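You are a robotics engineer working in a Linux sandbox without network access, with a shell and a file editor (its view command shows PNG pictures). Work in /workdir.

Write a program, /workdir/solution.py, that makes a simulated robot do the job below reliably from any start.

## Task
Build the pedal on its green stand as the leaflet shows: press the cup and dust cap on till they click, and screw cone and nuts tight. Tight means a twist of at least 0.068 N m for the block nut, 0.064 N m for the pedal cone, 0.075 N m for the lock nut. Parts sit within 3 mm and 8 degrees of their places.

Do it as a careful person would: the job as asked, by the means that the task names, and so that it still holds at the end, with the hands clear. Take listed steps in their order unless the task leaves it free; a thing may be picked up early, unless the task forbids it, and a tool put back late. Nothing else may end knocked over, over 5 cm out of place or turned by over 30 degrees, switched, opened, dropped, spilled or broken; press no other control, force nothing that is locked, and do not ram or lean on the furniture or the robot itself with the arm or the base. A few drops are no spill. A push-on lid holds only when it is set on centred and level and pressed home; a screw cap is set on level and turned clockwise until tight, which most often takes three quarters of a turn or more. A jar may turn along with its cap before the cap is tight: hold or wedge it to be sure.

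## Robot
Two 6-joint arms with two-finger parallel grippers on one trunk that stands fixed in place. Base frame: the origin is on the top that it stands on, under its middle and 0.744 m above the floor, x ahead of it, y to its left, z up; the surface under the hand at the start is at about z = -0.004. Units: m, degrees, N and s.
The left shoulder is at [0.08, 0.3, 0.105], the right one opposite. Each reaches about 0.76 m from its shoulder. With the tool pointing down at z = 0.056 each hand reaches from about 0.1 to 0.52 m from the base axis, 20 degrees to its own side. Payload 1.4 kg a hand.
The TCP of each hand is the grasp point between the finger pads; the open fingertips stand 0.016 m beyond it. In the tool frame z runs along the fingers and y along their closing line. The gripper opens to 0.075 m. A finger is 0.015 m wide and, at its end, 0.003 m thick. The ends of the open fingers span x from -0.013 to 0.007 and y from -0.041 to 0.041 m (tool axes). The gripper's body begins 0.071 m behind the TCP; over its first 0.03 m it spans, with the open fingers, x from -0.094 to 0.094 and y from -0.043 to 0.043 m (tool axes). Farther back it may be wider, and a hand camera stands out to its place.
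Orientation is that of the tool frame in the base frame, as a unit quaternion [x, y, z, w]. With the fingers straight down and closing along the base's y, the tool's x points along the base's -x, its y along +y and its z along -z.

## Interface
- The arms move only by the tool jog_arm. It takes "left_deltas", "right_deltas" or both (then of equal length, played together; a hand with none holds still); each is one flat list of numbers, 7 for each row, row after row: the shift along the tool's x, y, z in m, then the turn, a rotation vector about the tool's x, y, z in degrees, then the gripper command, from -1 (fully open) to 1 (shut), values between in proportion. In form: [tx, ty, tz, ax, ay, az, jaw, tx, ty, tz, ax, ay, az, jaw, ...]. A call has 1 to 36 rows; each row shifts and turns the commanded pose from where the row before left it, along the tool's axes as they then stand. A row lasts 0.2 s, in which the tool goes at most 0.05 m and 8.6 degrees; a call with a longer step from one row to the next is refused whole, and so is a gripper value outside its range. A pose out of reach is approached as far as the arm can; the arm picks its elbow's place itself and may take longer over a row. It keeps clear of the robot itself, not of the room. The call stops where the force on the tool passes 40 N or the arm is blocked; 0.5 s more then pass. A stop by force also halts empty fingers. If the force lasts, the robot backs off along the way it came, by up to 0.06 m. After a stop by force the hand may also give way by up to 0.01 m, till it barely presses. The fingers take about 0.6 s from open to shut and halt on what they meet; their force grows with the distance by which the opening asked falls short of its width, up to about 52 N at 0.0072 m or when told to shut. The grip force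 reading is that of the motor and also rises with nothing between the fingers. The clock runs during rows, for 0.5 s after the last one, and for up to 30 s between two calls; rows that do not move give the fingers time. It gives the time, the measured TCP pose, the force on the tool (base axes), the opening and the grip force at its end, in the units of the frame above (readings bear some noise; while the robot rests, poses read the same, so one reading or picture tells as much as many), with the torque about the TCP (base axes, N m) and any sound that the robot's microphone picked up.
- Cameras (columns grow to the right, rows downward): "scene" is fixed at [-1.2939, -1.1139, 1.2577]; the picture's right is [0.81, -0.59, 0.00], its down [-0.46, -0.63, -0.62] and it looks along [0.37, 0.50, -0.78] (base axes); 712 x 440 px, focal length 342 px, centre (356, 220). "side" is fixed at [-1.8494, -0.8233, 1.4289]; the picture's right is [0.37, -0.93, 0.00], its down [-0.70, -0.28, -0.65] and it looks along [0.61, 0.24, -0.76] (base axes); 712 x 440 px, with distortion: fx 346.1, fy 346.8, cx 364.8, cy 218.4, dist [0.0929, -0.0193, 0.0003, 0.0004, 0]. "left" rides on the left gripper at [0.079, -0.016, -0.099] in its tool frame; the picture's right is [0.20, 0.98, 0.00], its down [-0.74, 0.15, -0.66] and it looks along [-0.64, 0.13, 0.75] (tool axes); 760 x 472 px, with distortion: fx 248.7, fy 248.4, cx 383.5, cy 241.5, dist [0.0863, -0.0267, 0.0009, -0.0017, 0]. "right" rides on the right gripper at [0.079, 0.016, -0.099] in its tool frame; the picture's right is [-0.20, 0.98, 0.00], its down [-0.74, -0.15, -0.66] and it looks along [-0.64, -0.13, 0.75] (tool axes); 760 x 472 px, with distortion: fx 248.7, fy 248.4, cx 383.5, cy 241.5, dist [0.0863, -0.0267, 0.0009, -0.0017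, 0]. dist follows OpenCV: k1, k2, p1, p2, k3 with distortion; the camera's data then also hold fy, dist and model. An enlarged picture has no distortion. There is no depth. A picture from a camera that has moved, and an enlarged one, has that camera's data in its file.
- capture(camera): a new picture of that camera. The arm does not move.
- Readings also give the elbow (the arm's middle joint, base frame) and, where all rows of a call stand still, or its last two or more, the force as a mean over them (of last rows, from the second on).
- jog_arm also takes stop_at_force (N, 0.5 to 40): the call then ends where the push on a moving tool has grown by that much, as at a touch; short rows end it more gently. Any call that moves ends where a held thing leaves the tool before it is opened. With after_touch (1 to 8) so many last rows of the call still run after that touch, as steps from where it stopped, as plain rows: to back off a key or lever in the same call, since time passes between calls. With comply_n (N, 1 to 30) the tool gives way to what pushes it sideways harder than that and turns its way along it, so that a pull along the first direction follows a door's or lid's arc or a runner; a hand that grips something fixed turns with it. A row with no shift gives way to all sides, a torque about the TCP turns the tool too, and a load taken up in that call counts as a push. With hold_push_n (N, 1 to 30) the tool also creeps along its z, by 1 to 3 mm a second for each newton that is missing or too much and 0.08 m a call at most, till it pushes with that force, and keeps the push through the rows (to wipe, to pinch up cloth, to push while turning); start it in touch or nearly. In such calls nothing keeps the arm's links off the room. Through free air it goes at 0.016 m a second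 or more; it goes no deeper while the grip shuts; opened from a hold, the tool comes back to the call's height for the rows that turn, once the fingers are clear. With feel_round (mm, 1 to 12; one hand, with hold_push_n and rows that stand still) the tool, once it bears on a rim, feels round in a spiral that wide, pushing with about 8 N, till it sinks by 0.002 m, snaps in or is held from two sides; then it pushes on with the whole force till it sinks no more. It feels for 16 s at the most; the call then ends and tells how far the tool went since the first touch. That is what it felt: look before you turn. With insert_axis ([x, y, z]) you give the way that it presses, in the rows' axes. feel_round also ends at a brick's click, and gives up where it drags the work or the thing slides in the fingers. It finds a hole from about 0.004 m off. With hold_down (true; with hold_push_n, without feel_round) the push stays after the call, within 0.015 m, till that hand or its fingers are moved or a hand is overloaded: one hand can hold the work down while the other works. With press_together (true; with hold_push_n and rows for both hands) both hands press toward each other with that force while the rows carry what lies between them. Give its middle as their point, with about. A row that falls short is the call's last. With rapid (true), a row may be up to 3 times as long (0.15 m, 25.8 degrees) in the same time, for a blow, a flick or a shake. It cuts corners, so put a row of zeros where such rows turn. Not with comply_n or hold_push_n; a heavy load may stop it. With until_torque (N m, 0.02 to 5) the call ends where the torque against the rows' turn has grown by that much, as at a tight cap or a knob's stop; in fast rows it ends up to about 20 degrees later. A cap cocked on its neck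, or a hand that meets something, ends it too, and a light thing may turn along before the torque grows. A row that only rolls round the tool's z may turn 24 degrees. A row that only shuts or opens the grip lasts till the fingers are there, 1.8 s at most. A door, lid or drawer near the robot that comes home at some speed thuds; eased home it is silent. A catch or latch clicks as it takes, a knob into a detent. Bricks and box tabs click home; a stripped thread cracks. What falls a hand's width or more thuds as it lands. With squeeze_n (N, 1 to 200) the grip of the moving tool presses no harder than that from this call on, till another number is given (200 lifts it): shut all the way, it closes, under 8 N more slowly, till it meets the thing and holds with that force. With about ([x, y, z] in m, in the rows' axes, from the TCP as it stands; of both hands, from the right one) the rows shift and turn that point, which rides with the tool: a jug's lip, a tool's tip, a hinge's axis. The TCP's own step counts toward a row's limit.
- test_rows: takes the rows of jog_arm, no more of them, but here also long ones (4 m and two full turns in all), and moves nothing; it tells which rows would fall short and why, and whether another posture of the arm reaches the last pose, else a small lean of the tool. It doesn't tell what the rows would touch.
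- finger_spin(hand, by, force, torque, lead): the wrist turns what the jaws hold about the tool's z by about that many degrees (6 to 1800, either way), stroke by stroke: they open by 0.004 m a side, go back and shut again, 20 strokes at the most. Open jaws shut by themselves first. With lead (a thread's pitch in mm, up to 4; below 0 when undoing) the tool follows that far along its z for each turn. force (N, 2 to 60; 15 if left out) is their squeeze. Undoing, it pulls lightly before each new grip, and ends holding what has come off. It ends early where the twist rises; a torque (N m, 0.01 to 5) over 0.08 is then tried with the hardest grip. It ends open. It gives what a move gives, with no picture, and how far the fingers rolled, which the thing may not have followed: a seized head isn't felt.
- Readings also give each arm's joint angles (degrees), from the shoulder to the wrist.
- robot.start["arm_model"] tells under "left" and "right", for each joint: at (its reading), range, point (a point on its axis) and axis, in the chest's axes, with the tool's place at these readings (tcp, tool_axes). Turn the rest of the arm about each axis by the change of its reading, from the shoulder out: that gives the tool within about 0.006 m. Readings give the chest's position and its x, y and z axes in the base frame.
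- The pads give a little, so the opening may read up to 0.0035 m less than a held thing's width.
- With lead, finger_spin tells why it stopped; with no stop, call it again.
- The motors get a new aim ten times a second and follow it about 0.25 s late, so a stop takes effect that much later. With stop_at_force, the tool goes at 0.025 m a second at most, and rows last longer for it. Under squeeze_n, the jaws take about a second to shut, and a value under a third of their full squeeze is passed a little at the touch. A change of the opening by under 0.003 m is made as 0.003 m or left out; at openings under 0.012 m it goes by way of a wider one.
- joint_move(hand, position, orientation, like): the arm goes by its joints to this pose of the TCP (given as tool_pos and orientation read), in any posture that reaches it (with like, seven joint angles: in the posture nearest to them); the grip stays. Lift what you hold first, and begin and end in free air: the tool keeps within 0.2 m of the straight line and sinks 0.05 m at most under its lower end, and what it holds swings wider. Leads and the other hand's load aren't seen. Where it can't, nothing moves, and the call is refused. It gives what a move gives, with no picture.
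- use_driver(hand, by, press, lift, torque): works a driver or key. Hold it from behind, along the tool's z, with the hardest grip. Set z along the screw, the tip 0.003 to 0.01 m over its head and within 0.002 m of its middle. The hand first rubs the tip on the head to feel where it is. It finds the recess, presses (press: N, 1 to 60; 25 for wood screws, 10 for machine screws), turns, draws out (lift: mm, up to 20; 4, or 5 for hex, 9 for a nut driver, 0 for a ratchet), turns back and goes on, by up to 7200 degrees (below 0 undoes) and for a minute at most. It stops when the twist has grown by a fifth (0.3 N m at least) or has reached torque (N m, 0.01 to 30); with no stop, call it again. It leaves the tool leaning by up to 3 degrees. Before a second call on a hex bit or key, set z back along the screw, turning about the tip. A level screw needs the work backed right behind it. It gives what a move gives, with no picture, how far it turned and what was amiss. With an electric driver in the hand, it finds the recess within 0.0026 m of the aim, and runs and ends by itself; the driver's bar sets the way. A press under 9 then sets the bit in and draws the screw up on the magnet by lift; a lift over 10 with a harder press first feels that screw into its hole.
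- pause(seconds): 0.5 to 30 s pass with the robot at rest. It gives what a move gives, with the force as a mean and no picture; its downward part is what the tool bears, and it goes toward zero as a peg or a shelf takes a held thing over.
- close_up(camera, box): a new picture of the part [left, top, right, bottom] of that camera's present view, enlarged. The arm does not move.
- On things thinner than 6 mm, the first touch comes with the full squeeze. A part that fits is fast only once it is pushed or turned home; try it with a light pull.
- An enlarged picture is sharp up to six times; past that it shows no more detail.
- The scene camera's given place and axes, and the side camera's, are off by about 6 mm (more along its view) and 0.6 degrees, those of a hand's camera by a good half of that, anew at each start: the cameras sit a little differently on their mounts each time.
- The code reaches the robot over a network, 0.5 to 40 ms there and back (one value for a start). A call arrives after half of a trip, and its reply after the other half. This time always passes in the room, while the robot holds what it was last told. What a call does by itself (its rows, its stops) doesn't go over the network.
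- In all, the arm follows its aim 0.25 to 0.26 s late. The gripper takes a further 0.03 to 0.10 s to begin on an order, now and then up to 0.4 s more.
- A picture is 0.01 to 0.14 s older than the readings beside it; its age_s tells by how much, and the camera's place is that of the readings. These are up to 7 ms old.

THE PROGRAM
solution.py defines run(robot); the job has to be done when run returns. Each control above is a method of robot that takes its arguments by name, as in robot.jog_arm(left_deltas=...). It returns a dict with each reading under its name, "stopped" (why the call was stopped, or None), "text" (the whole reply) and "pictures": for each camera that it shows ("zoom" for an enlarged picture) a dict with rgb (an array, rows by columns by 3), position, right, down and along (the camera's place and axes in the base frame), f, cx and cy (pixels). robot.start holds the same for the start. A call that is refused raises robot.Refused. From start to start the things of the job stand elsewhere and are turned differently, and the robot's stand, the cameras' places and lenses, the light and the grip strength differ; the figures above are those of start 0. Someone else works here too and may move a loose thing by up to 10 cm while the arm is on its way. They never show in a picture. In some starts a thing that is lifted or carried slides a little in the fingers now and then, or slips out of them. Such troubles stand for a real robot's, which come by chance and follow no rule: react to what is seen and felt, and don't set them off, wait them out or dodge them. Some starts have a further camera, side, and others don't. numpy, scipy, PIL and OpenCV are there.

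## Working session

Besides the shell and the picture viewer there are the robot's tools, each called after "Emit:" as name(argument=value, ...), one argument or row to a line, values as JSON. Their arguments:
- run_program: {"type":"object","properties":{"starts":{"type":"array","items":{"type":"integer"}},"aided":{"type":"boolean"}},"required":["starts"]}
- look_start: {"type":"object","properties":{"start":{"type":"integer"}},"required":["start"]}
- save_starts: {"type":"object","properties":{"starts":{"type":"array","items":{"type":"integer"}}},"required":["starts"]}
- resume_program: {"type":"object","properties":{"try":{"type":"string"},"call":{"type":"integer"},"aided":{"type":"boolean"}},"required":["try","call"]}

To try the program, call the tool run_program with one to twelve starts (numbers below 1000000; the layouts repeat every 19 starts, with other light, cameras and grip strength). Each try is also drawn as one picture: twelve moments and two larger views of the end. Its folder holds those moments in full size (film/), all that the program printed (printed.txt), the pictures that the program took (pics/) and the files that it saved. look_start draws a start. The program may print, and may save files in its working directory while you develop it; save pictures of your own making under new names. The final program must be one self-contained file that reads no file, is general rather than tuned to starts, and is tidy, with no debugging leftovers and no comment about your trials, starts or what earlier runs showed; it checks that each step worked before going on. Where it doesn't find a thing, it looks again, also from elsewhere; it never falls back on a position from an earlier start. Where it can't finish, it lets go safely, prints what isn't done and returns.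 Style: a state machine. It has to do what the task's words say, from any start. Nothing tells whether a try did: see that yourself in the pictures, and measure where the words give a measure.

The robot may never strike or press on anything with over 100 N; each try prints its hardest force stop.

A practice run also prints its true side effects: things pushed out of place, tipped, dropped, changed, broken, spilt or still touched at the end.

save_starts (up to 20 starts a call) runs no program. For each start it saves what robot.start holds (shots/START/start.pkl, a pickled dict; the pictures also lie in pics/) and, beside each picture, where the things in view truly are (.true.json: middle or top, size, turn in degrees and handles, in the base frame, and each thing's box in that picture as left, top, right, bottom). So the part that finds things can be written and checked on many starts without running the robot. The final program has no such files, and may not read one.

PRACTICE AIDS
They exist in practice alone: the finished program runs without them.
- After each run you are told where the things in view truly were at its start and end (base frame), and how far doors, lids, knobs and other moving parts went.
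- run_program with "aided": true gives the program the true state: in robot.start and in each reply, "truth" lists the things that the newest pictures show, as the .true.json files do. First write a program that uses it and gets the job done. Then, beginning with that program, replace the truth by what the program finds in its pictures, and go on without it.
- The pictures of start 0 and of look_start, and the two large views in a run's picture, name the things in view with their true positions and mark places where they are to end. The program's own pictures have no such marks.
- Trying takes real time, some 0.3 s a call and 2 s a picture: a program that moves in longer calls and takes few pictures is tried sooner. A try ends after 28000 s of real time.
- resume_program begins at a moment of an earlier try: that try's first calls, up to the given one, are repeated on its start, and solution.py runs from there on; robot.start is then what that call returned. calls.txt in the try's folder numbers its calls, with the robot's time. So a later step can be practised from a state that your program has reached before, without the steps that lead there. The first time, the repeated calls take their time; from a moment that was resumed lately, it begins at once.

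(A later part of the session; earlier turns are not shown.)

```bash
cd /workdir; cat src/l_fix.py src/n_job.py
```

```text
from k_skill import *


# ---------------------------------------------------------------- screwing and pressing

class Fixer:
    """Screws nuts tight in strokes about their axis, and presses parts home."""
    AT_NUT = np.diag([0.5, 0.5, 1, 0.01, 0.01, 0.01])
    IDLE_TWIST = 0.11  # what the joints' friction adds to the reading, until that has been measured
    SPARE_TWIST = 0.04
    PITCH = 1 * MM

    def __init__(self, cell, gauge, planner):
        self.cell, self.gauge, self.planner = cell, gauge, planner

    def look_at(self, arm, part, doubt=0.3 * MM):
        """Measures the hand against the pedal, and a part's height and turn on it. Tells whether the part shows."""
        part.frame = part.step.frame(part.frame[2, 3], heading(part.frame[:3, 0]))
        part.doubt = spread(np.array([0.1 * MM, 0.1 * MM, doubt]), np.array([0.3, 0.3, 6]) * DEG)
        return bool(self.gauge.measure(part, [arm], part.kind.spins(10 * DEG)))

    def height_of(self, arm, part, doubt):
        for size in (1, 3):
            if self.look_at(arm, part, size * doubt):
                return part.frame[2, 3]
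            self.gauge.loosen(arm, 1)
        raise Setback(f"the {part.kind.name} does not show on the pedal")

    def come_down(self, descent, part, swing=0.0):
        """Brings the open fingers down to just over a part on the pedal."""
        arm, hand = descent.arm, descent.grip.hand(descent.place)
        self.cell.make_room(descent, swing)
        arm.set_opening(descent.opening + 6 * MM)
        self.cell.enter(descent)
        for rise in (arm.hand[2, 3] - hand[2, 3] - 4 * MM, 8 * MM):
            self.look_at(arm, part)
            arm.glide(shifted(hand, rise * EZ), 6 * MM)
            arm.settle(shifted(hand, rise * EZ), apply(hand, PAD), AT_PART, 1.5 * MM)
        self.look_at(arm, part)
        self.gauge.teach(arm)
        arm.set_opening(descent.opening)

    def swing(self, descent, part, start, end, lift):
        """Takes the hand round a nut's axis from one azimuth to another."""
        arm, path = descent.arm, [descent.arm.angles]
        for azimuth in np.linspace(start, end, int(abs(end - start) / (7.5 * DEG)) + 2)[1:]:
            path.append(arm.reach(shifted(descent.grip.hand(part.step.held_at(part.frame[2, 3], azimuth)), lift * EZ), path[-1]))
            if path[-1] is None:
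                raise Setback(f"the {arm.side} arm cannot swing round the {part.kind.name}")
        arm.drive(path[1:], free=lift > 0)

    def twist(self, arm, enough):
        """The torque with which the arm turns clockwise, its own friction included; read again if it is enough."""
        readings = [arm.reply[arm.side + "_ft_torque"][2]]
        while np.mean(readings) > enough and len(readings) < 3:
            arm.rest()
            readings.append(arm.reply[arm.side + "_ft_torque"][2])
        return np.mean(readings)

    def stroke(self, descent, part, azimuths, squeeze, enough):
        """Grips the nut and turns it through the azimuths until the twist is enough. Gives the twist at each stop."""
        arm, hand, twists = descent.arm, descent.grip.hand(part.step.held_at(part.frame[2, 3], azimuths[0])), []
        arm.settle(hand, apply(hand, PAD), self.AT_NUT, 0.9 * MM, 3)
        arm.set_opening(0, squeeze_n=squeeze)
        trace("  shut", round(azimuths[0] / DEG), arm.width, arm.reply[arm.side + "_grip_force"])  # DEV
        for start, end in itertools.pairwise(azimuths):
            if not 0.8 < arm.width / descent.grip.width < 1.2:
                raise Setback(f"the fingers are not on the {part.kind.name}")
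            self.swing(descent, part, start, end, -0.5 * MM)
            twists.append(self.twist(arm, enough))
            trace("  turned", round(end / DEG), arm.width, arm.reply[arm.side + "_grip_force"], twists[-1])  # DEV
            if twists[-1] > enough:
                break
        arm.let_go(descent.opening)
        return twists

    def screw(self, part):
        """Runs a nut down, and tightens it until the twist has twice exceeded the idle one by more than is asked."""
        descent, span = self.planner.turning(part)
        if descent is None:
            raise Setback(f"no arm can turn the {part.kind.name}")
        arm, step, high, low = descent.arm, part.step, descent.yaw + span / 2, descent.yaw - span / 2
        trace("  turning", arm.side, "lean", np.arccos(-descent.grip.frame[2, 2]) / DEG, high / DEG, span / DEG)  # DEV
        self.come_down(descent, part, span / 2)
        for start, end in itertools.pairwise((descent.yaw, low, high)):
            self.swing(descent, part, start, end, 3 * MM)
            self.look_at(arm, part)
            self.gauge.teach(arm)
        idle, heights, proofs, stalls = [self.IDLE_TWIST] * 3, [np.inf] * 2, 0, 0
        while proofs < 2 and stalls * span < 1200 * DEG:
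            heights.append(self.height_of(arm, part, 0.4 * MM))
            stalled = min(heights[:-2]) - heights[-1] < 0.7 * self.PITCH * span / (2 * np.pi)
            near, start = stalled or proofs or heights[-1] < (step.seat + 0.8) * MM, high
            square = high - 25 * DEG + wrap(heading(part.frame[:3, 0]) - high + 55 * DEG, 60 * DEG)
            if near and low + 20 * DEG < square < high - 8 * DEG:
                start = square
                self.swing(descent, part, high, start, 1 * MM)
                self.look_at(arm, part)
            azimuths = np.linspace(start, low, round((start - low) / (20 * DEG)) + 1 if near or len(idle) < 8 else 2)
            enough = np.median(idle) + step.torque + self.SPARE_TWIST
            squeeze = np.interp(stalls * span / DEG, (400, 900), (26, 45)) if near else 12
            twists = self.stroke(descent, part, azimuths, squeeze, enough)
            proofs, stalls, idle = proofs + (twists[-1] > enough), stalls + stalled, idle + ([] if near else twists)
            part.frame = shifted(part.frame, -EZ * self.PITCH * span / (2 * np.pi) * (not near))
            self.swing(descent, part, azimuths[len(twists)], high if proofs < 2 else descent.yaw, 1 * MM)
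        arm.back_out()
        if proofs < 2 or heights[-1] > (step.seat + 2) * MM:
            raise Setback(f"the {part.kind.name} does not get tight on its seat")

    def press(self, part):
        """Pushes a part straight down, harder and harder, until it clicks."""
        descent = self.planner.pressing(part)
        if descent is None:
            raise Setback(f"no arm can press the {part.kind.name}")
        arm = descent.arm
        trace("  pressing", arm.side, "lean", np.arccos(-descent.grip.frame[2, 2]) / DEG, descent.yaw / DEG)  # DEV
        self.come_down(descent, part)
        for rise in (2 * MM, 0):
            hand = descent.grip.hand(part.step.frame(part.frame[2, 3] + rise, descent.yaw))
            arm.settle(hand, apply(hand, PAD), AT_PART, 0.7 * MM)
            self.gauge.measure(part, [arm])
        arm.set_opening(0, squeeze_n=30)
        if not arm.holds(descent.grip.width):
            raise Setback(f"the fingers are not on the {part.kind.name}")
        angles, (hand, jacobian) = arm.angles, arm.real.jacobian(arm.angles)
        tip = apply(hand, TIP_CORNERS[1])
        give = -(lever(tip - hand[:3, 3]) @ jacobian)[2] / arm.STIFFNESS
        self.cell.hush()
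        for force in range(4, 53, 4):
            stopped = arm.command([angles + give * (force - k) for k in (2, 0, 0)])
            moved = apply(arm.real.forward(arm.angles), TIP_CORNERS[1]) - tip
            trace("  push", force, moved / MM, arm.reply[arm.side + "_wrist_force"], arm.width, stopped)  # DEV
            if stopped or self.cell.heard(*CLICKS) or norm(moved[:2]) > 7 * MM or moved[2] < -(12 + 0.4 * force) * MM:
                break
        arm.command(np.linspace(arm.aim, angles, 5)[1:])
        arm.let_go(descent.opening)
        arm.back_out()
        if not self.cell.heard(*CLICKS) and self.height_of(arm, part, 2 * MM) > (part.step.seat + 0.7) * MM:
            raise Setback(f"the {part.kind.name} has not gone home")
from m_search import *


# ---------------------------------------------------------------- the state machine

class State(enum.Enum):
    SET_UP = enum.auto()
    DECIDE = enum.auto()
    FIND = enum.auto()
    PICK = enum.auto()
    PUT_ON = enum.auto()
    REGRIP = enum.auto()
    CHECK = enum.auto()
    FIX = enum.auto()
    NEXT_STEP = enum.auto()
    RECOVER = enum.auto()
    FINISH = enum.auto()
    DONE = enum.auto()


class Job:
    """Works through the leaflet. Each state is the method of its name, which gives the next state or raises a Setback."""
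    PATIENCE = 10  # setbacks in one step
    MOST_GRIPS = 9  # of one part

    def __init__(self, robot):
        self.troubles = Setback, robot.Refused
        self.cell = Cell(robot)
        self.planner, gauge = Planner(self.cell), Gauge(self.cell)
        self.handler, self.fixer = Handler(self.cell, gauge), Fixer(self.cell, gauge, self.planner)
        self.finder = Finder(self.cell)
        self.steps = list(STEPS)
        self.part = None
        self.calibrated = False
        self.grips = self.reseatings = 0

    def run(self):
        state = State.SET_UP
        state = getattr(self, "first", state)  # DEV
        while state is not State.DONE:
            try:
                watch(self, state)  # DEV
                state = getattr(self, state.name.lower())()
            except self.troubles as trouble:
                watch(self, state, trouble)  # DEV
                print(f"{state.name}: {trouble}")
                self.cell.setbacks += 1
                state = State.RECOVER if self.cell.setbacks < self.PATIENCE else State.FINISH

    @property
    def step(self):
        return self.steps[0]

    def set_up(self):
        self.cell.raise_arms()
        self.cell.find_board()
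        for arm in self.cell.arms:
            self.cell.calibrate(arm)
            self.cell.park(arm)
        self.calibrated, self.cell.setbacks = True, 0
        return State.DECIDE

    def candidates(self):
        return [part for part in self.cell.parts
                if part.kind is self.step.kind and part.step in (None, self.step) and part.frame is not None]

    def decide(self):
        self.part = next((part for part in self.candidates() if part.holder or part.step), None)
        if self.part:
            return State.PUT_ON if self.part.holder else State.CHECK
        return State.FIND if self.finder.missing(self.step.kind) else State.PICK

    def find(self):
        for part in self.finder.missing():
            if part.kind is self.step.kind and part.last_seen is not None \
                    and norm(part.last_seen[:2] - self.step.frame()[:2, 3]) < 12 * MM:
                part.build_in(self.step, min(part.last_seen[2], self.step.mouths[0] * MM), 0)
                if self.handler.locate_built(part):
                    return State.DECIDE
                part.lose()
        self.finder.search([self.cell.peg(step)[:3, 3] if part.last_seen is None else part.last_seen
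                            for step, part in zip(STEPS, self.cell.parts) if part.frame is None])
        if self.finder.missing(self.step.kind):
            self.cell.setbacks += 2
            raise Setback(f"the {self.step.kind.name} is nowhere to be seen")
        return State.PICK

    def pick(self):
        parts = [self.part] if self.part else self.candidates()
        self.part, descent = self.planner.fetching(parts, self.planner.building(parts[0], self.step))
        if descent is None:
            raise Setback(f"no arm can take the {self.step.kind.name}")
        self.grips += 1
        self.handler.pick(self.part, descent)
        return State.PUT_ON

    def put_on(self):
        descent = self.planner.delivering(self.part, self.step)
        if descent is None:
            return State.REGRIP if self.grips < self.MOST_GRIPS else State.FINISH
        self.cell.hush()
        self.handler.put_on(self.part, self.step, descent)
        return State.CHECK

    def regrip(self):
        part, arm, held = self.part, self.part.holder, grip_of(self.part)
        building = self.planner.building(part, self.step)
        meeting = self.planner.handing(arm, part, held, building) if self.cell.setbacks % 4 < 3 else None
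        self.grips += 1
        if meeting:
            self.handler.hand_over(part, *meeting)
            return State.PUT_ON
        descent = self.planner.setting_down(arm, part, held, building) or self.planner.setting_down(arm, part, held)
        if descent is None:
            raise Setback(f"the {part.kind.name} cannot be regripped")
        self.handler.set_down(part, descent)
        return State.PICK

    def check(self):
        part = self.part
        if self.handler.locate_built(part):
            if not self.handler.sits_well(part) and self.reseatings < 2:
                self.reseatings += 1
                return State.PICK
        elif part.kind is not CAGE or self.cell.heard("thud"):  # the cup may well hide the cage
            part.lose()
            raise Setback(f"the {part.kind.name} is not on the pedal")
        return State.FIX if self.step.fixing else State.NEXT_STEP

    def fix(self):
        getattr(self.fixer, self.step.fixing)(self.part)
        self.cell.follow_stand()
        return State.NEXT_STEP

    def next_step(self):
        step = self.steps.pop(0)
        self.part.frame = step.frame(yaw=0 if step.kind is PLATE else heading(self.part.frame[:3, 0]))
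        self.cell.setbacks = self.grips = self.reseatings = 0
        print(f"The {step.kind.name} is in place.")
        return State.DECIDE if self.steps else State.FINISH

    def free(self, arm):
        """Takes stock of what an arm holds, opens it if that is nothing, and backs it out of any tight place."""
        arm.rest()
        if arm.part and not arm.holds(arm.part.band.width * MM):
            arm.part.lose()
        if not arm.part and arm.opening < arm.width + 2 * MM:
            arm.let_go(min(arm.width + 8 * MM, arm.WIDEST))
        arm.back_out()

    def recover(self):
        if not self.calibrated:
            return State.SET_UP
        for arm in sorted(self.cell.arms, key=lambda arm: arm.part is not None):
            self.free(arm)
        if self.cell.setbacks % 3 == 2:
            self.cell.follow_stand()
        return State.DECIDE

    def put_away(self, arm):
        descent = arm.part and self.planner.setting_down(arm, arm.part, grip_of(arm.part))
        if descent:
            self.handler.set_down(arm.part, descent)

    def finish(self):
        for action, arm in itertools.product((self.free, self.put_away, self.free, self.cell.park), self.cell.arms):
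            try:
                action(arm)
            except self.troubles as trouble:
                print(f"FINISH: {trouble}")
        print("Not done: " + ", ".join(step.kind.name for step in self.steps) if self.steps else "The pedal is built.")
        return State.DONE


def run(robot):
    Job(robot).run()
def watch(*a): pass  # DEV
```

```bash
cd /workdir; cat src/j_plan.py
```

```text
from i_gauge import *


# ---------------------------------------------------------------- choosing grips

@dataclass(eq=False)
class Grip:
    """A way to hold a part: its pose in the hand, and the band by which it is held."""
    frame: np.ndarray
    band: Band
    cost: float = 0.0

    @property
    def width(self):
        return self.band.width * MM

    def moved(self, by):
        return Grip(self.frame @ by, self.band, self.cost)

    def hand(self, place):
        return place @ inverse(self.frame)


@dataclass(eq=False)
class Descent:
    """A straight approach to a part's place, from the motor angles above to those below; way points back along it."""
    arm: Arm
    grip: Grip
    place: np.ndarray
    opening: float
    above: np.ndarray
    below: np.ndarray
    cost: float
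    way: np.ndarray

    @property
    def yaw(self):
        return heading(self.place[:3, 0])


def cheapest(choices):
    return min(filter(None, choices), key=lambda choice: choice.cost, default=None)


def grip_at(band, edge, lean, cost=0.0):
    """The grip whose fingertips reach to the height edge of a part, and lean by that angle from its axis."""
    axes = hand_axes(0, lean)
    reach = (TIP_CORNERS - PAD) @ axes[2]
    height = edge - (reach.min() if abs(lean) <= np.pi / 2 else reach.max())
    return Grip(inverse(pose((band.x * MM, 0, height) - axes @ PAD, axes)), band, cost)


def grips(kind, leans):
    for band, lean in itertools.product(kind.bands, leans):
        edge, best = (band.lowest, 35) if abs(lean) <= 90 else (band.highest, -155)
        if edge is not None:
            grip = grip_at(band, edge * MM, lean * DEG, band.cost + abs(wrap((lean - best) * DEG)))
            yield grip.moved(pose(axes=rotation(-EZ * band.turns[0] * DEG)))


def grip_of(part):
    return Grip(part.frame, part.band)


def around(grip):
    """The opening at which the fingers pass around a part's corners."""
    return 1.1 * grip.width + 6.5 * MM


def turned_over(kind):
    return pose(2 * kind.shape.middle[2] * EZ, rotation(EX * np.pi))


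def variants(kind, grip):
    """The grips that hold a part just as this one does, for all that can be told."""
    turned_ones = [grip.moved(pose(axes=rotation(EZ * (turn - grip.band.turns[0]) * DEG))) for turn in grip.band.turns]
    return turned_ones + [each.moved(turned_over(kind)) for each in turned_ones if kind.reversible]


def upright_grip(kind, grip):
    """The same grip with a reversible part counted as standing the way up that suits the hand."""
    return grip.moved(turned_over(kind)) if kind.reversible and grip.frame[:3, 2] @ (0.5, 0, 1) > 0 else grip


class Planner:
    """Finds grips, and poses for them, that the arms reach with room to spare."""
    MARGIN = 4.5 * DEG
    HOVER = 22 * MM
    LEANS = (35, 27, 42, 18, 50, 60, 70, 80, 90, 8, -5, -20)
    ODD_LEANS = (-35, -50, -65, -80, -100, -115, -125, -135, -150, -165, 180, 165, 150, 135, 125, 115, 105)
    MEETING_RANGE = (0, -40, 45, -60, 35, -105), (100, 50, 150, 75, 145, 105)

    def __init__(self, cell):
        self.cell = cell
        self.postures = cell.random.uniform(*self.MEETING_RANGE, (15000, 6)) * DEG

    def strain(self, arm, angles):
        """How awkward a posture is; after a setback also how far it is out of favour, by chance."""
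        near_limit = max(0.0, 1 - arm.real.margin(angles) / (12 * DEG))
        whim = 0.15 * min(self.cell.setbacks, 3) * self.cell.random.random()
        return near_limit + 0.25 * (angles[4] - np.pi / 2) ** 2 + 0.15 * angles[5] ** 2 + max(0.0, 1 - angles[2]) + whim

    def crowding(self, arm, angles, hand, opening, without=()):
        """How close a posture comes to things, or None if it is too close."""
        bodies, links = arm.hand_bodies(hand, opening), arm.link_bodies(angles)
        floor, furniture, small = self.cell.floor, self.cell.furniture, self.cell.small_things(without)
        return tightness((bodies[:2], floor, 0, 1), (bodies[2:], floor + small, 8, 20), (bodies[:2], small, 0.8, 5),
                         (bodies + links, furniture, 12, 30), (bodies, links[:1], 15, 30), (links[1:], floor + small, 12, 25),
                         (bodies + links[1:], arm.twin.link_bodies(arm.PARKED)[:1], 30, 70))

    def descent(self, arm, grip, place, opening, rises, without=(), way=EZ):
        """The way to a place from the farthest of rises (least, most) that the arm can make."""
        hand = grip.hand(place)
        angles = below = arm.reach(hand)
        cost = 0.0
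        for rise in np.unique(np.r_[np.arange(0, rises[1], 12 * MM), rises]):
            higher = None if angles is None else arm.reach(shifted(hand, rise * way), angles)
            crowding = None if higher is None else self.crowding(arm, higher, shifted(hand, rise * way), opening, without)
            if crowding is None:
                if rise <= rises[0]:
                    return None
                cost += 6 * (rises[1] - rise)
                break
            angles, cost = higher, max(cost, crowding + self.strain(arm, higher))
        return Descent(arm, grip, place, opening, angles, below, cost + grip.cost, way)

    def easiest(self, arm, options, work_out, enough=3):
        """The best descent for the (grip, place) options, of which those with easy postures are tried first."""
        postures = [(arm.reach(grip.hand(place)), grip, place) for grip, place in options]
        postures = sorted((p for p in postures if p[0] is not None), key=lambda p: self.strain(arm, p[0]))
        return cheapest(itertools.islice(filter(None, (work_out(grip, place) for _, grip, place in postures)), enough))

    def picking(self, arm, part, grip, place):
        """The way down to a part that lies at place, or that is to lie there."""
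        def work_out(variant, _):
            for spare in (22, 14, 8):
                descent = self.descent(arm, variant, place, grip.width + spare * MM, (least, max(least, 115 * MM)), [part])
                if descent:
                    eye = (variant.hand(place) @ arm.mount)[:3, 3] + 20 * MM * EZ
                    unseen = hidden(apply(place, part.shape.corners), eye, self.cell.things([part])[2:], 0).mean()
                    descent.cost += 2 * unseen + (22 - spare) / 20
                    return descent
            return None

        least = 175 * MM - place[2, 3] if apply(place, part.shape.corners)[:, 2].min() > 50 * MM else 35 * MM
        hands = [(variant, variant.hand(place)) for variant in variants(part.kind, grip)]
        return self.easiest(arm, [(variant, place) for variant, hand in hands
                                  if abs(hand[2, 1]) < np.sin(12 * DEG) and hand[2, 2] < -np.cos(62 * DEG)], work_out)

    def placing(self, arm, step, grip, part):
        """The way down the step's rod or spindle, as far as the fingers can go along."""
        def work_out(_, place):
            for drop in np.unique(np.minimum([0, 2, 4, 7, 10, 15], max(0, step.mouths[-1] - 3 - step.rest))) * MM:
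                rise = step.mouths[0] * MM + self.HOVER - place[2, 3] - drop
                descent = self.descent(arm, grip, shifted(place, drop * EZ), grip.width + 5 * MM, (rise, rise), [part])
                if descent:
                    descent.cost += drop / (60 * MM if step.kind.thin else 8 * MM)
                    return descent
            return None

        folds = step.kind.folds if step.kind.keyed else 24
        return self.easiest(arm, [(grip, step.frame(step.rest * MM, 2 * np.pi * k / folds)) for k in range(folds)], work_out, 2)

    def delivering(self, part, step):
        """The way onto the pedal for a part that is held; one that swivels may come to it aslant."""
        turns = np.array([0, -10, 10, -20, 20, -30, 30] if part.kind.swivels else [0]) * DEG
        held = (Grip(turned(part.frame, EY * turn, part.frame[:3, 3]), part.band) for turn in turns)
        return next(filter(None, (self.placing(part.holder, step, grip, part) for grip in held)), None)

    def building(self, part, step):
        """The (arm, grip) pairs with which a part can be built in, with the cost of that in the grip; the best first."""
        descents = filter(None, (self.placing(arm, step, grip, part)
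                                 for arm in self.cell.arms for grip in grips(part.kind, self.LEANS)))
        return [(d.arm, Grip(d.grip.frame, d.grip.band, d.cost)) for d in sorted(descents, key=lambda d: d.cost)]

    def direct(self, part, place, building):
        """The best descent to a part with one of the grips in which it can be built in."""
        best = None
        for arm, grip in building:
            if best is None or grip.cost + 0.3 < best.cost:
                best = cheapest([best, self.picking(arm, part, grip, place)])
        return best

    def meeting(self, giver, part, held, grip):
        """(How tight it is, the way of approach in the giver's hand) if one hand is to take what the other holds."""
        hand, cost = grip.hand(held.frame), 0.0
        way, mine = unit(EZ - hand[:3, 2]), giver.hand_bodies(HERE, held.width) + giver.hand_bodies(HERE, held.width + 12 * MM)
        for gap, spare in ((0, 0), (0, 18), (8, 18), (20, 18), (45, 18)):
            theirs = giver.twin.hand_bodies(shifted(hand, gap * MM * way), grip.width + spare * MM)
            tight = tightness((theirs[:2], mine[:2] + mine[4:6], 2, 8), (theirs[2:], mine[2:6], 12, 40), (theirs[:2], mine[2:4], 12, 30))
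            if tight is None:
                return None
            cost = max(cost, tight)
        unseen = hidden(apply(held.frame, part.shape.corners), (hand @ giver.twin.mount)[:3, 3], mine[:4], 0).mean()
        return cost + 2 * unseen, way

    def handing(self, giver, part, held, building):
        """The giver's motor angles, and the other arm's descent, for taking over a part in the grip held; or None."""
        def traits(hands):
            return np.hstack([hands[:, :3, 3], 0.15 * hands[:, :3, 0], 0.15 * hands[:, :3, 2]])

        taker = giver.twin
        meetings = [(variant, self.meeting(giver, part, held, variant))
                    for arm, grip in building if arm is taker for variant in variants(part.kind, grip)]
        meetings = sorted(((Grip(grip.frame, grip.band, grip.cost + meeting[0]), meeting[1])
                           for grip, meeting in meetings if meeting), key=lambda meeting: meeting[0].cost)
        if not meetings:
            return None
        offers, takes = (np.array([arm.real.forward(angles) for angles in self.postures]) for arm in (giver, taker))
        handy, tree, choices = np.nonzero(np.abs(offers[:, 2, 3] - 0.3) < 0.12)[0], KDTree(traits(takes)), []
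        for grip, way in meetings[:24]:
            for index in handy[np.argsort(tree.query(traits(offers[handy] @ grip.hand(held.frame)))[0])[:6]]:
                angles, offer = self.postures[index], offers[index]
                descent = self.descent(taker, grip, offer @ held.frame, grip.width + 18 * MM, (40 * MM, 60 * MM), [part],
                                       offer[:3, :3] @ way)
                if descent and self.apart(giver, angles, descent):
                    choices.append((descent.cost + self.strain(giver, angles), angles, descent))
        return min(choices, key=lambda choice: choice[0])[1:] if choices else None

    def apart(self, giver, angles, descent):
        """Whether the giver, at these motor angles, is clear of all things and of the arm that takes over."""
        taker, hand, links = descent.arm, descent.grip.hand(descent.place), giver.link_bodies(angles)
        mine, theirs = giver.hand_bodies(giver.real.forward(angles), 40 * MM), taker.link_bodies(descent.below)
        tight = tightness((mine, self.cell.things() + links[:1] + theirs, 45, 46), (mine, [(CLUTTER, HERE)], 25, 26),
                          (links, self.cell.things()[2:] + theirs + taker.hand_bodies(hand, 40 * MM), 25, 26))
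        return tight is not None and giver.allowed_beside(angles, (descent.below, descent.above))

    def clearings(self, part):
        """A few free spots on the board, those first that lie within easy reach of both arms."""
        spots = apply(self.cell.board, np.array(list(itertools.product(range(-220, 221, 10), range(-80, 81, 10), [0]))) * MM)
        for shape, frame in self.cell.small_things([part]):
            spots = spots[shape.box_gap(apply(inverse(frame), spots)) > part.shape.radius + 18 * MM]
        while len(spots):
            spot = spots[np.argmin(sum((np.linalg.norm(spots - arm.foot, axis=1) - 0.3) ** 2 for arm in self.cell.arms))]
            spots = spots[np.linalg.norm(spots - spot, axis=1) > 70 * MM]
            yield spot

    def setting_down(self, arm, part, held, building=None):
        """A descent that lays a part on the board; with building, so that it can then be built in without more ado."""
        for spot, tilt in itertools.product(itertools.islice(self.clearings(part), 6), part.kind.rests):
            for attitude in part.kind.attitudes(tilt, 30 * DEG):
                descent = self.picking(arm, part, held, shifted(attitude, spot))
                if descent and (building is None or self.direct(part, descent.place, building)):
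                    return descent
        return None

    def fetching(self, parts, building):
        """The one of the parts, and the descent to it, by which it gets to the pedal with the least regripping."""
        direct = {self.direct(part, part.frame, building): part for part in parts}
        if any(direct):
            return direct[cheapest(direct)], cheapest(direct)
        taken = {self.picking(arm, part, grip, part.frame): part for part in parts for arm in self.cell.arms
                 for grip in grips(part.kind, self.LEANS + self.ODD_LEANS)}
        pickings = sorted(filter(None, taken), key=lambda descent: descent.cost - 0.7 * descent.grip.cost)
        for sequel, descent in itertools.product((self.handing, self.setting_down), pickings[:8]):
            if sequel(descent.arm, taken[descent], descent.grip, building):
                return taken[descent], descent
        return taken[cheapest(taken)], cheapest(taken)

    # screwing and pressing

    def stack(self, step):
        """The parts that the fingertips come close to, by design, while they fix a part."""
        return [part for part in self.cell.parts if part.step and (part.step.x == step.x or part.kind is PLATE)]

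    def fixing(self, arm, part, grip, azimuth):
        """The way down to a part on the pedal for open fingers that lean toward azimuth."""
        place = part.step.held_at(part.frame[2, 3], azimuth)
        rise = 180 * MM - apply(grip.hand(place), TIP_CORNERS)[:, 2].min()
        return self.descent(arm, grip, place, around(grip), (rise, rise), self.stack(part.step))

    def pressing(self, part):
        hold, found = part.step.hold, []
        for arm, lean in itertools.product(self.cell.arms, np.array([12, 20, 28, 36, 45]) * DEG):
            options = [(grip_at(hold, hold.lowest * MM, lean, 2 * lean), part.step.frame(part.frame[2, 3], turn * DEG))
                       for turn in ALL_ROUND]
            found.append(self.easiest(arm, options, lambda grip, place: self.fixing(arm, part, grip, heading(place[:3, 0]))))
        return cheapest(found)

    def turning(self, part):
        """The best (descent to a nut, angle through which the hand can swing, half of it to either side)."""
        step, choices = part.step, []
        for arm, lean in itertools.product(self.cell.arms, np.array([14, 21, 28, 36, 45]) * DEG):
            grip, arc = grip_at(step.hold, step.hold.lowest * MM, lean), []
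            for azimuth in heading(-arm.foot) + np.arange(-90, 91, 5) * DEG:
                angles, crowding = arm.reach(grip.hand(shifted(step.held_at(part.frame[2, 3], azimuth), 3 * MM * EZ))), None
                if arm.real.margin(angles) > self.MARGIN:
                    crowding = self.crowding(arm, angles, grip.hand(step.held_at(0, azimuth)), around(grip), self.stack(step))
                arc = [] if crowding is None else [*arc, (azimuth, crowding + 0.3 * self.strain(arm, angles))]
                eye = (grip.hand(step.held_at(0, azimuth)) @ arm.mount)[:3, 3]
                shown = not STAND.hides(apply(step.frame(), np.array([(0, 3.5, 10.5), (0, -3.5, 10.5)]) * MM), eye, 0).any()
                for first in range(len(arc) - 5 if shown or not step.x else 0):
                    span, worst = azimuth - arc[first][0], max(cost for _, cost in arc[first:])
                    choices.append((worst + 3 / span + lean, arm, grip, azimuth, span))
        for _, arm, grip, azimuth, span in sorted(choices, key=lambda choice: choice[0]):
            descent = self.fixing(arm, part, grip, azimuth - span / 2)
            if descent:
                return descent, span
        return None, 0.0
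```

```bash
cd /workdir; cat src/k_skill.py src/i_gauge.py
```

```text
from j_plan import *


# ---------------------------------------------------------------- handling parts

AT_PART = np.diag([1, 1, 1, 0.02, 0.02, 0.02])
CLICKS = "click", "snap"


class Handler:
    """Picks parts up, regrips them and threads them on, guided by both hand cameras."""

    def __init__(self, cell, gauge):
        self.cell, self.gauge = cell, gauge

    def shows(self, arm, part):
        """Whether a part shows about where it is thought to be."""
        spins = [HERE] if part.holder else part.kind.spins(10 * DEG)
        if self.gauge.inspect(arm, part, spins):
            return True
        part.doubt = part.doubt + (slip(part, 2) if part.holder else resting_doubt(part.kind, part.frame, 7 * MM))
        self.gauge.loosen(arm, 2)
        return self.gauge.inspect(arm, part, spins)

    def keep_track(self, part, descent):
        """Makes sure that a part is still so near to its planned place that the descent to it holds good."""
        if not self.shows(descent.arm, part):
            if not (part.holder or part.step):
                part.lose()
            raise Setback(f"the {part.kind.name} is not where it was")
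        moved = difference(descent.grip.hand(part.place), descent.grip.hand(descent.place))
        if not part.holder and norm(moved / np.repeat([15 * MM, 18 * DEG], 3)) > 1:
            raise Setback(f"the {part.kind.name} has moved")

    def take(self, part, descent):
        """Comes up to a part in stages, with a look after each, and closes the fingers on it."""
        arm, grip, way = descent.arm, descent.grip, descent.way
        arm.set_opening(descent.opening if part.holder else arm.WIDEST)
        self.cell.enter(descent)
        self.gauge.loosen(arm, 3 if part.holder else 0)
        clear = (apply(part.place, part.shape.corners) @ way).max() - (apply(grip.hand(part.place), TIP_CORNERS) @ way).min()
        for gap, tolerance in ((clear + 8 * MM, 2 * MM), (2 * MM, 1.5 * MM)):
            self.keep_track(part, descent)
            arm.set_opening(descent.opening)
            goal = shifted(grip.hand(part.place), min(gap, (arm.hand - grip.hand(part.place))[:3, 3] @ way) * way)
            arm.glide(goal)
            arm.settle(goal, apply(goal, PAD), AT_PART, tolerance)
        for attempt in range(4):
            self.gauge.inspect(arm, part)
            goal = grip.hand(part.place)
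            miss = arm.miss(goal, apply(goal, PAD), AT_PART)
            if attempt == 3 or miss < 0.8 * MM:
                break
            arm.settle(goal, apply(goal, PAD), AT_PART, 0.6 * MM)
        if miss > 5 * MM:
            raise Setback(f"the fingers do not get to the {part.kind.name}")
        self.grasp(arm, part, grip)

    def grasp(self, arm, part, grip):
        frame = inverse(arm.hand) @ part.place
        arm.set_opening(0, squeeze_n=part.kind.squeeze)
        trace("  grasp", arm.side, difference(frame, grip.frame) / np.repeat([MM, DEG], 3), "width", arm.width, grip.width, arm.reply[arm.side + "_grip_force"])  # DEV
        if not arm.holds(grip.width):
            raise Setback(f"the fingers missed the {part.kind.name}")
        frame = shifted(frame, -EY * apply(frame, apply(inverse(grip.frame), PAD))[1])
        part.pass_to(arm, upright_grip(part.kind, Grip(frame, grip.band)).frame)
        part.band, part.doubt = grip.band, slip(part, 1.0)

    def check_hold(self, arm):
        """Makes sure that the fingers still hold their part, and looks how it sits in them."""
        part = arm.part
        if not arm.holds(part.band.width * MM):
            raise Setback(f"the {part.kind.name} has left the fingers")
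        part.doubt = part.doubt + slip(part, 1.0)
        seen = self.gauge.inspect(arm, part)  # DEV
        trace("  hold", seen, arm.width, part.frame[:3, 3] / MM, part.frame[:3, 2].round(3)); return  # DEV
        self.gauge.inspect(arm, part)

    def pick(self, part, descent):
        arm = descent.arm
        self.cell.make_room(descent)
        self.take(part, descent)
        arm.glide(shifted(arm.hand, 14 * MM * EZ), 4 * MM, free=False)
        arm.back_out()
        self.check_hold(arm)

    def hand_over(self, part, angles, descent):
        giver, taker = part.holder, descent.arm
        self.cell.park(taker, [angles])
        self.cell.travel(giver, angles)
        self.check_hold(giver)
        self.take(part, descent)
        giver.way_out = -descent.way, giver.hand[:3, 3] - 30 * MM * descent.way
        giver.let_go(giver.width + 14 * MM)
        giver.back_out()
        taker.back_out()
        self.check_hold(taker)

    def set_down(self, part, descent):
        arm, planned = descent.arm, part.frame
        self.cell.make_room(descent)
        self.cell.enter(descent)
        self.check_hold(arm)
        hand = descent.grip.hand(descent.place) @ planned @ inverse(part.frame)
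        arm.glide(shifted(hand, 8 * MM * EZ))
        arm.glide(shifted(hand, -2.5 * MM * EZ), 2 * MM, free=False)
        part.pass_to(None, descent.place)
        part.doubt = resting_doubt(part.kind, part.frame, 5 * MM)
        arm.let_go(arm.width + 8 * MM)
        arm.set_opening(descent.opening)
        arm.back_out()

    # threading on

    def post_watcher(self, arm, places):
        """Brings the other arm to where it is clear of a part held at the places, and sees the first from aside."""
        watcher, middle = arm.twin, places[0][:3, 3]
        hands = [place @ inverse(arm.part.frame) for place in places]
        sight = unit((hands[0] @ arm.mount)[:2, 3] - middle[:2])
        stations = [angles for angles in map(arm.reach, hands) if angles is not None]
        worker = [body for angles in stations for body in arm.bodies(angles)[:7]]

        def cost(offsets, postures):
            distance = np.linalg.norm(offsets, axis=1)
            return (5 * distance + 2.5 * (np.abs(unit(offsets[:, :2]) @ sight) - 0.35) ** 2
                    + 2 * (offsets[:, 2] / distance - 0.35) ** 2 + 0.05 * np.linalg.norm(postures - watcher.angles, axis=1))

        def full_cost(angles):
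            camera = watcher.camera(watcher.real.forward(angles), self.cell.things()[2:] + worker[:7])
            points = visible_edges([(arm.part.shape, places[0])], camera.eye)[0]
            shown = camera.sees(points[points[:, 2] < middle[2] + 30 * MM]).mean()
            return cost(camera.eye[None] - middle, angles[None])[0] - 1.6 * min(shown, 0.55)

        watcher.set_opening(watcher.WIDEST)
        points = middle + np.array([(0, 0, -16), (14, 0, 0), (-14, 0, 0), (0, 14, 0), (0, -14, 0), (0, 0, 20)]) * MM
        postures = (angles for angles in self.cell.viewpoints(watcher, points, cost, self.cell.furniture + worker[2:7], also=worker)
                    if watcher.allowed_beside(angles, stations))
        self.cell.go_to_any(watcher, sorted(itertools.islice(postures, 40), key=full_cost)[self.cell.setbacks:])

    def measure(self, arm, sliding=0.25):
        arm.part.doubt = arm.part.doubt + slip(arm.part, sliding)
        return self.gauge.measure(arm.part, self.cell.arms)

    def hand_for(self, descent, place):
        """The hand's pose that has the held part at place, turned no more from the planned one than is needed."""
        part, planned = descent.arm.part, descent.grip.hand(descent.place)[:3, :3]
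        hand = place @ inverse(part.frame)
        if part.kind.swivels:
            axes = rotation(0.5 * rotation_vector(hand[:3, :3] @ planned.T) * (1, 1, 0)) @ planned
            return pose(place[:3, 3] - axes @ part.frame[:3, 3], axes)
        return hand if part.kind.keyed else turned(hand, EZ * wrap(heading(planned[:, 1]) - heading(hand[:3, 1])), place[:3, 3])

    def line_up(self, descent, place, weights, tolerance):
        """Brings the held part to a place in free air until the cameras see it there."""
        arm = descent.arm
        for attempt in range(8):
            goal = self.hand_for(descent, place)
            if norm(arm.part.place[:3, 3] - place[:3, 3]) > 4 * MM:
                arm.glide(goal, 5 * MM)
            arm.settle(goal, place[:3, 3], weights, 0.8 * tolerance)
            self.measure(arm)
            if arm.miss(self.hand_for(descent, place), place[:3, 3], weights) < tolerance * (1 + 0.15 * attempt):
                break

    def thread_on(self, descent, mouth, gaps):
        """Gets the held part past a mouth. The elbow alone makes the last move, so that it runs true."""
        arm, part = descent.arm, descent.arm.part
        hand, jacobian = arm.real.jacobian(arm.angles)
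        way = lever(part.place[:3, 3] - hand[:3, 3]) @ jacobian[:, 2]
        lean = 0.006 if part.kind.swivels else 0.015
        weights = np.diag([1, 1, 0.3, lean, lean, 0.03 if part.kind is PLATE else 0.006])
        weights[:2, 2] = -way[:2] / way[2]
        for gap in gaps:
            self.line_up(descent, nudged(mouth, way * gap / way[2]), weights, max(0.18 * gap, 0.45 * MM))
        arm.drive([arm.angles + np.eye(6)[2] * (mouth[2, 3] - 4 * MM - part.place[2, 3]) / way[2]], free=False)
        for attempt in range(5):
            trace("  entering")  # DEV
            seen, off = self.measure(arm, 0.6), part.place[:3, 3] - mouth[:3, 3]
            if seen and off[2] < -2 * MM and norm(off[:2]) < (4 * MM if part.kind in (BARREL, CAP) else 2.5 * MM):
                return True
            if attempt < 4:
                place = shifted(mouth, -4 * MM * EZ - 0.4 * MM * attempt * unit(off * (1, 1, 0)))
                arm.nudge(self.hand_for(descent, place), place[:3, 3], AT_PART, free=False)
        arm.glide(shifted(arm.hand, (mouth[2, 3] + 4 * MM - part.place[2, 3]) * EZ), 4 * MM, free=False)
        self.measure(arm, 1.0)
        return False

    def lower(self, descent, place):
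        """Slides the held part down in stages, each of which presses only lightly on whatever stops it."""
        arm, part = descent.arm, descent.arm.part
        for stage in itertools.count():
            goal = shifted(place, max(0.0, part.place[2, 3] - place[2, 3] - min(8 + 6 * stage, 20) * MM) * EZ)
            arm.glide(self.hand_for(descent, goal), 4 * MM, free=False)
            if goal[2, 3] == place[2, 3] or part.place[2, 3] > goal[2, 3] + 4 * MM:
                return

    def put_on(self, part, step, descent):
        """Threads the held part on, slides it down as far as it goes and lets go of it."""
        arm, planned = descent.arm, part.frame
        self.cell.make_room(descent)
        self.cell.enter(descent)
        self.check_hold(arm)
        if norm(difference(part.frame, planned) / np.repeat([2.5 * MM, 9 * DEG], 3)) > 1 + part.kind.height / (40 * MM):
            raise Setback(f"the {part.kind.name} has slid in the fingers")
        self.post_watcher(arm, [step.frame((step.mouths[-1] + 3) * MM, descent.yaw), descent.place, part.place])
        self.measure(arm)
        for height in np.array(step.mouths) * MM:
            mouth, gaps = step.frame(height, descent.yaw), np.array([8, 2.5]) * MM
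            if height < step.mouths[0] * MM:
                self.lower(descent, shifted(mouth, 3 * MM * EZ))
                gaps = [1.5 * MM]
            if not (self.thread_on(descent, mouth, gaps) or any(self.thread_on(descent, mouth, gaps[-1:]) for _ in range(2))):
                raise Setback(f"the {part.kind.name} does not go on")
            trace("  entered True")  # DEV
        for attempt in range(6):
            self.lower(descent, shifted(descent.place, min(attempt, 2) * 0.8 * MM * level(2.4 * attempt) - 1 * MM * EZ))
            self.measure(arm, 0.6)
            if part.place[2, 3] < descent.place[2, 3] + 2.5 * MM:
                break
        off = part.place[:3, 3] - descent.place[:3, 3]
        if off[2] > max(4 * MM, (step.mouths[-1] * MM - descent.place[2, 3]) / 2) or norm(off[:2]) > 9 * MM:
            raise Setback(f"the {part.kind.name} does not slide down")
        self.gauge.teach(arm)
        part.build_in(step, part.place[2, 3], heading(part.place[:3, 0]))
        arm.let_go(arm.width + 8 * MM)
        arm.back_out()

    # checking

    def find_on_pedal(self, part, heights, arms):
        """Looks for a part at each of the heights on its rod or spindle in turn, and tells whether it shows."""
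        yaw = heading(part.frame[:3, 0])
        for height in heights:
            part.frame = part.step.frame(height, yaw)
            part.doubt = spread(np.array([0.6, 0.6, 0.7 if part.kind is CAGE else 2]) * MM, np.array([2, 2, 5]) * DEG)
            if self.gauge.measure(part, arms, part.kind.spins(10 * DEG) if part.kind is not PLATE else [HERE]) \
                    and part.frame[2, 3] > (part.step.seat - 3) * MM:
                return True
        part.frame = part.step.frame(heights[0], yaw)
        return False

    def look_down(self, part):
        """Brings a camera to where it looks steeply down on a part, from a side chosen by chance. Gives its arm."""
        points = part.frame[:3, 3] + np.array([(15, 0, 0), (-15, 0, 0), (0, 15, 0), (0, -15, 0), (0, 0, 25)]) * MM
        best = 0.15 * EZ + 0.07 * level(self.cell.random.uniform(0, 2 * np.pi))
        for arm in sorted(self.cell.arms, key=lambda arm: norm(arm.foot)):
            self.cell.park(arm.twin)
            arm.set_opening(arm.WIDEST)
            if self.cell.go_to_any(arm, self.cell.viewpoints(arm, points, lambda offsets, _: np.linalg.norm(offsets - best, axis=1),
                                                             self.cell.furniture)):
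                return arm
        raise Setback(f"no camera gets a view of the {part.kind.name}")

    def locate_built(self, part):
        """Measures a part that has been let go of on the pedal, and tells whether it is there."""
        heights = np.arange(part.step.rest * MM, part.frame[2, 3] + 2 * MM, 3 * MM) if part.frame[2, 3] > part.step.rest * MM \
            else [part.frame[2, 3]]
        trace("  released")  # DEV
        if part.kind is not CAGE and self.find_on_pedal(part, heights, self.cell.arms):
            return True
        return any(self.find_on_pedal(part, heights, [self.look_down(part)]) for _ in range(3))

    def sits_well(self, part):
        askew = part.kind.keyed and abs(wrap(heading(part.frame[:3, 0]), np.pi / 2)) > 5.5 * DEG
        return part.frame[2, 3] < (part.step.rest + 2.5) * MM and not askew
from h_cell import *


# ---------------------------------------------------------------- measuring

def slip(part, size):
    """The doubt about a held part that may have slid and turned between the pads."""
    carry, turn = lever(part.frame[:3, 3] - PAD), np.array([6, 9, 6] if part.kind.swivels else [1.2, 2, 1.2])
    return carry @ spread(size * np.array([1, 0.3, 1]) * MM, np.minimum(size * turn, 12) * DEG) @ carry.T


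class Gauge:
    """A Kalman filter over the slack of both arms and the pose of one part, fed with close pictures."""
    SLACK = spread(1.5 * MM, 0.35 * DEG)
    PLAY = 0.09 * DEG
    JITTER = spread(0.06 * MM, 0.02 * DEG)
    RANGING = 0.012  # the share by which a thing's size in one picture may mislead about its distance
    PIVOTS = (0, -10, 10, -20, 20, -32, 32, -45, 45)
    TIPS = np.array([(0, 0, 165), (-26, 0, 148), (26, 0, 148), (-26, 0, 122), (26, 0, 122)]) * MM

    def __init__(self, cell):
        self.cell = cell
        self.covariance = block_diag(self.SLACK, self.SLACK, self.SLACK)
        self.marks = {arm: -np.inf for arm in cell.arms}
        self.part = self.doubt = None

    def _slot(self, arm):
        return slice(0, 6) if arm is self.cell.arms[0] else slice(6, 12)

    def _carried(self, arm, frame):
        """How the state moves a frame that rides with an arm's hand."""
        rows = np.zeros((6, 18))
        if arm:
            rows[:, self._slot(arm)] = lever(frame[:3, 3] - arm.hand[:3, 3])
        return rows

    def _catch_up(self, part):
        """Allows for the arms' moves since the last picture, and for a new part or a new doubt about it."""
        if part and (part is not self.part or part.doubt is not self.doubt):
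            self.covariance = block_diag(self.covariance[:12, :12], part.doubt)
        self.part = part
        for arm in self.cell.arms:
            slot, kept = self._slot(arm), np.exp((self.marks[arm] - arm.travelled) / (250 * MM))
            play = arm.real.jacobian(arm.angles)[1] * self.PLAY * (kept < 1)
            self.covariance[slot] *= kept
            self.covariance[:, slot] *= kept
            self.covariance[slot, slot] += (1 - kept ** 2) * self.SLACK + play @ play.T + self.JITTER
            self.marks[arm] = arm.travelled

    def _fit(self, arm, view, bodies, guesses, rows):
        """Fits bodies at one of the guessed frames, which the state moves as rows tell."""
        view.frame = arm.hand @ arm.mount
        points = view.outline(placed(bodies, guesses[0]))[0]
        anchor = apply(inverse(guesses[0]), points.mean(axis=0)) if len(points) else bodies[0][0].middle
        doubt = rows @ self.covariance @ rows.T + self.JITTER / 10
        carry, sight = lever(guesses[0][:3, :3] @ anchor)[:3], apply(guesses[0], anchor) - view.eye
        reach = 3 * np.sqrt(np.linalg.eigvalsh(carry @ doubt @ carry.T)[-1]) / norm(sight)
        doubt[:3, :3] += np.outer(sight, sight) * self.RANGING ** 2
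        fit = best_fit(view, bodies, guesses, min(6 + reach * view.focal[0], 150), lambda _: doubt, 3, anchor)
        self.told = "%.2f/%d %s" % (fit.score, fit.count, "" if fit.info is None else (carry @ difference(fit.frame, fit.expected) / MM).round(1))  # DEV
        return fit if fit.count >= 25 else Fit(fit.frame)

    def _absorb(self, fit, rows):
        gain = self.covariance @ rows.T @ inverse(fit.doubt)
        change = gain @ difference(fit.frame, fit.expected)
        self.covariance = self.covariance - gain @ (fit.doubt - inverse(inverse(fit.doubt) + fit.info)) @ gain.T
        for arm in self.cell.arms:
            arm.slack = arm.slack + change[self._slot(arm)]
        self.part.frame = nudged(self.part.frame, change[12:])
        self.part.doubt = self.doubt = self.covariance[12:, 12:].copy()

    def _blockers(self, without):
        hands = [body for arm in self.cell.arms for body in arm.hand_bodies(arm.hand, arm.width)[:3]]
        return hands + [(part.shape, part.place) for part in self.cell.parts if part.frame is not None and part not in without]

    def _see_pedal(self, arm, view):
        built = [part for part in self.cell.parts if part.step and part.kind in (PLATE, CUP) and part is not self.part]
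        bodies, rows = [(STAND, HERE), *((part.shape, part.frame) for part in built)], -self._carried(arm, HERE)
        view.blockers = self._blockers(built)
        fit = self._fit(arm, view, bodies, [HERE], rows)
        trace("   pedal", view.n, arm.side, self.told)  # DEV
        if fit.score > 0.35:
            self._absorb(fit, rows)
        elif fit.count > 100:
            self.loosen(arm, 0.7)

    def _see_part(self, arm, view, variations):
        part = self.part
        view.blockers = [(STAND, HERE), *self._blockers([part])]
        rows = self._carried(part.holder, part.place) - self._carried(arm, part.place)
        rows[:, 12:] = np.kron(np.eye(2), part.holder.hand[:3, :3] if part.holder else np.eye(3))
        fit = self._fit(arm, view, [(part.shape, HERE)], [part.place @ each for each in variations], rows)
        trace("   part ", view.n, arm.side, self.told)  # DEV
        if part.holder and fit.score < 0.75 * max(part.kind.clarity, part.clarity.get(arm, 0)):
            fit = self._find_again(arm, view, rows, fit)
        if fit.score < 0.62 * part.kind.clarity:
            return False
        part.frame = part.frame @ inverse(part.place) @ fit.expected
        part.clarity[arm] = fit.score
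        self._absorb(fit, rows)
        return True

    def _find_again(self, arm, view, rows, poor):
        """A clearly better fit than the poor one, for a held part that has slid or a hand that is off; else the poor one."""
        part, hand, kept = self.part, self.part.holder.hand, self.covariance
        self.covariance = kept + block_diag(*(4 * self.SLACK * (each is part.holder is not arm) for each in self.cell.arms),
                                            slip(part, 4))
        pivoted = [turned(part.place, hand[:3, 1] * turn * DEG, apply(hand, PAD)) for turn in self.PIVOTS]
        fit = self._fit(arm, view, [(part.shape, HERE)], pivoted, rows)
        trace("   slid?", view.n, arm.side, self.told)  # DEV
        if fit.merit > poor.merit + 0.08 and (arm is part.holder or fit.merit > max(poor.merit + 0.15, 0.55)):
            return fit
        self.covariance = kept
        return poor

    def loosen(self, arm, size):
        """Adds to the doubt about where an arm is."""
        self._catch_up(self.part)
        self.covariance[self._slot(arm), self._slot(arm)] += size ** 2 * self.SLACK

    def inspect(self, arm, part, variations=(HERE,)):
        """Improves a part's pose with one arm's camera, and tells whether the part shows there."""
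        self._catch_up(part)
        corners, slot = apply(part.place, part.shape.corners), self._slot(arm).start
        doubt = part.doubt[0, 0] + self.covariance[slot, slot] * (arm is not part.holder)
        view = arm.look(corners, border=arm.lens["f"] * (4 * MM + 3 * np.sqrt(doubt)) / norm(corners.mean(axis=0) - arm.camera().eye))
        return self._see_part(arm, view, variations)

    def measure(self, part, arms, variations=(HERE,)):
        """Improves the pose of a part on or over the pedal, and tells with which arms' cameras it shows."""
        self._catch_up(part)
        corners = apply(part.place, part.shape.corners[(part.shape.corners[:, 2] < 30 * MM) | bool(part.step)])
        arms = [arm for arm in arms if arm.faces(corners)]
        views = {arm: arm.look(np.vstack([corners, self.TIPS]), border=15) for arm in arms}
        seen = []
        for arm in sorted(arms, key=lambda arm: arm is not part.holder):
            if arm is not part.holder:
                self._see_pedal(arm, views[arm])
            if self._see_part(arm, views[arm], variations):
                seen.append(arm)
        if part.holder in views:
            self._see_pedal(part.holder, views[part.holder])
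        trace("  at", part.place[:3, 3] / MM, "lean", part.place[:2, 2] / DEG, "yaw", round(heading(part.place[:3, 0]) / DEG, 1), "in hand", part.frame[:3, 3] / MM, part.frame[:3, 2].round(3))  # DEV
        return seen

    def teach(self, arm):
        """Lets an arm's linkage take over what is known of its slack."""
        hand, carry, slot = arm.hand, lever(arm.camera().eye - arm.hand[:3, 3]), self._slot(arm)
        arm.learn(arm.angles, hand @ arm.mount, np.linalg.inv(carry @ self.covariance[slot, slot] @ carry.T))
        arm.slack = difference(hand, arm.real.forward(arm.angles))
```

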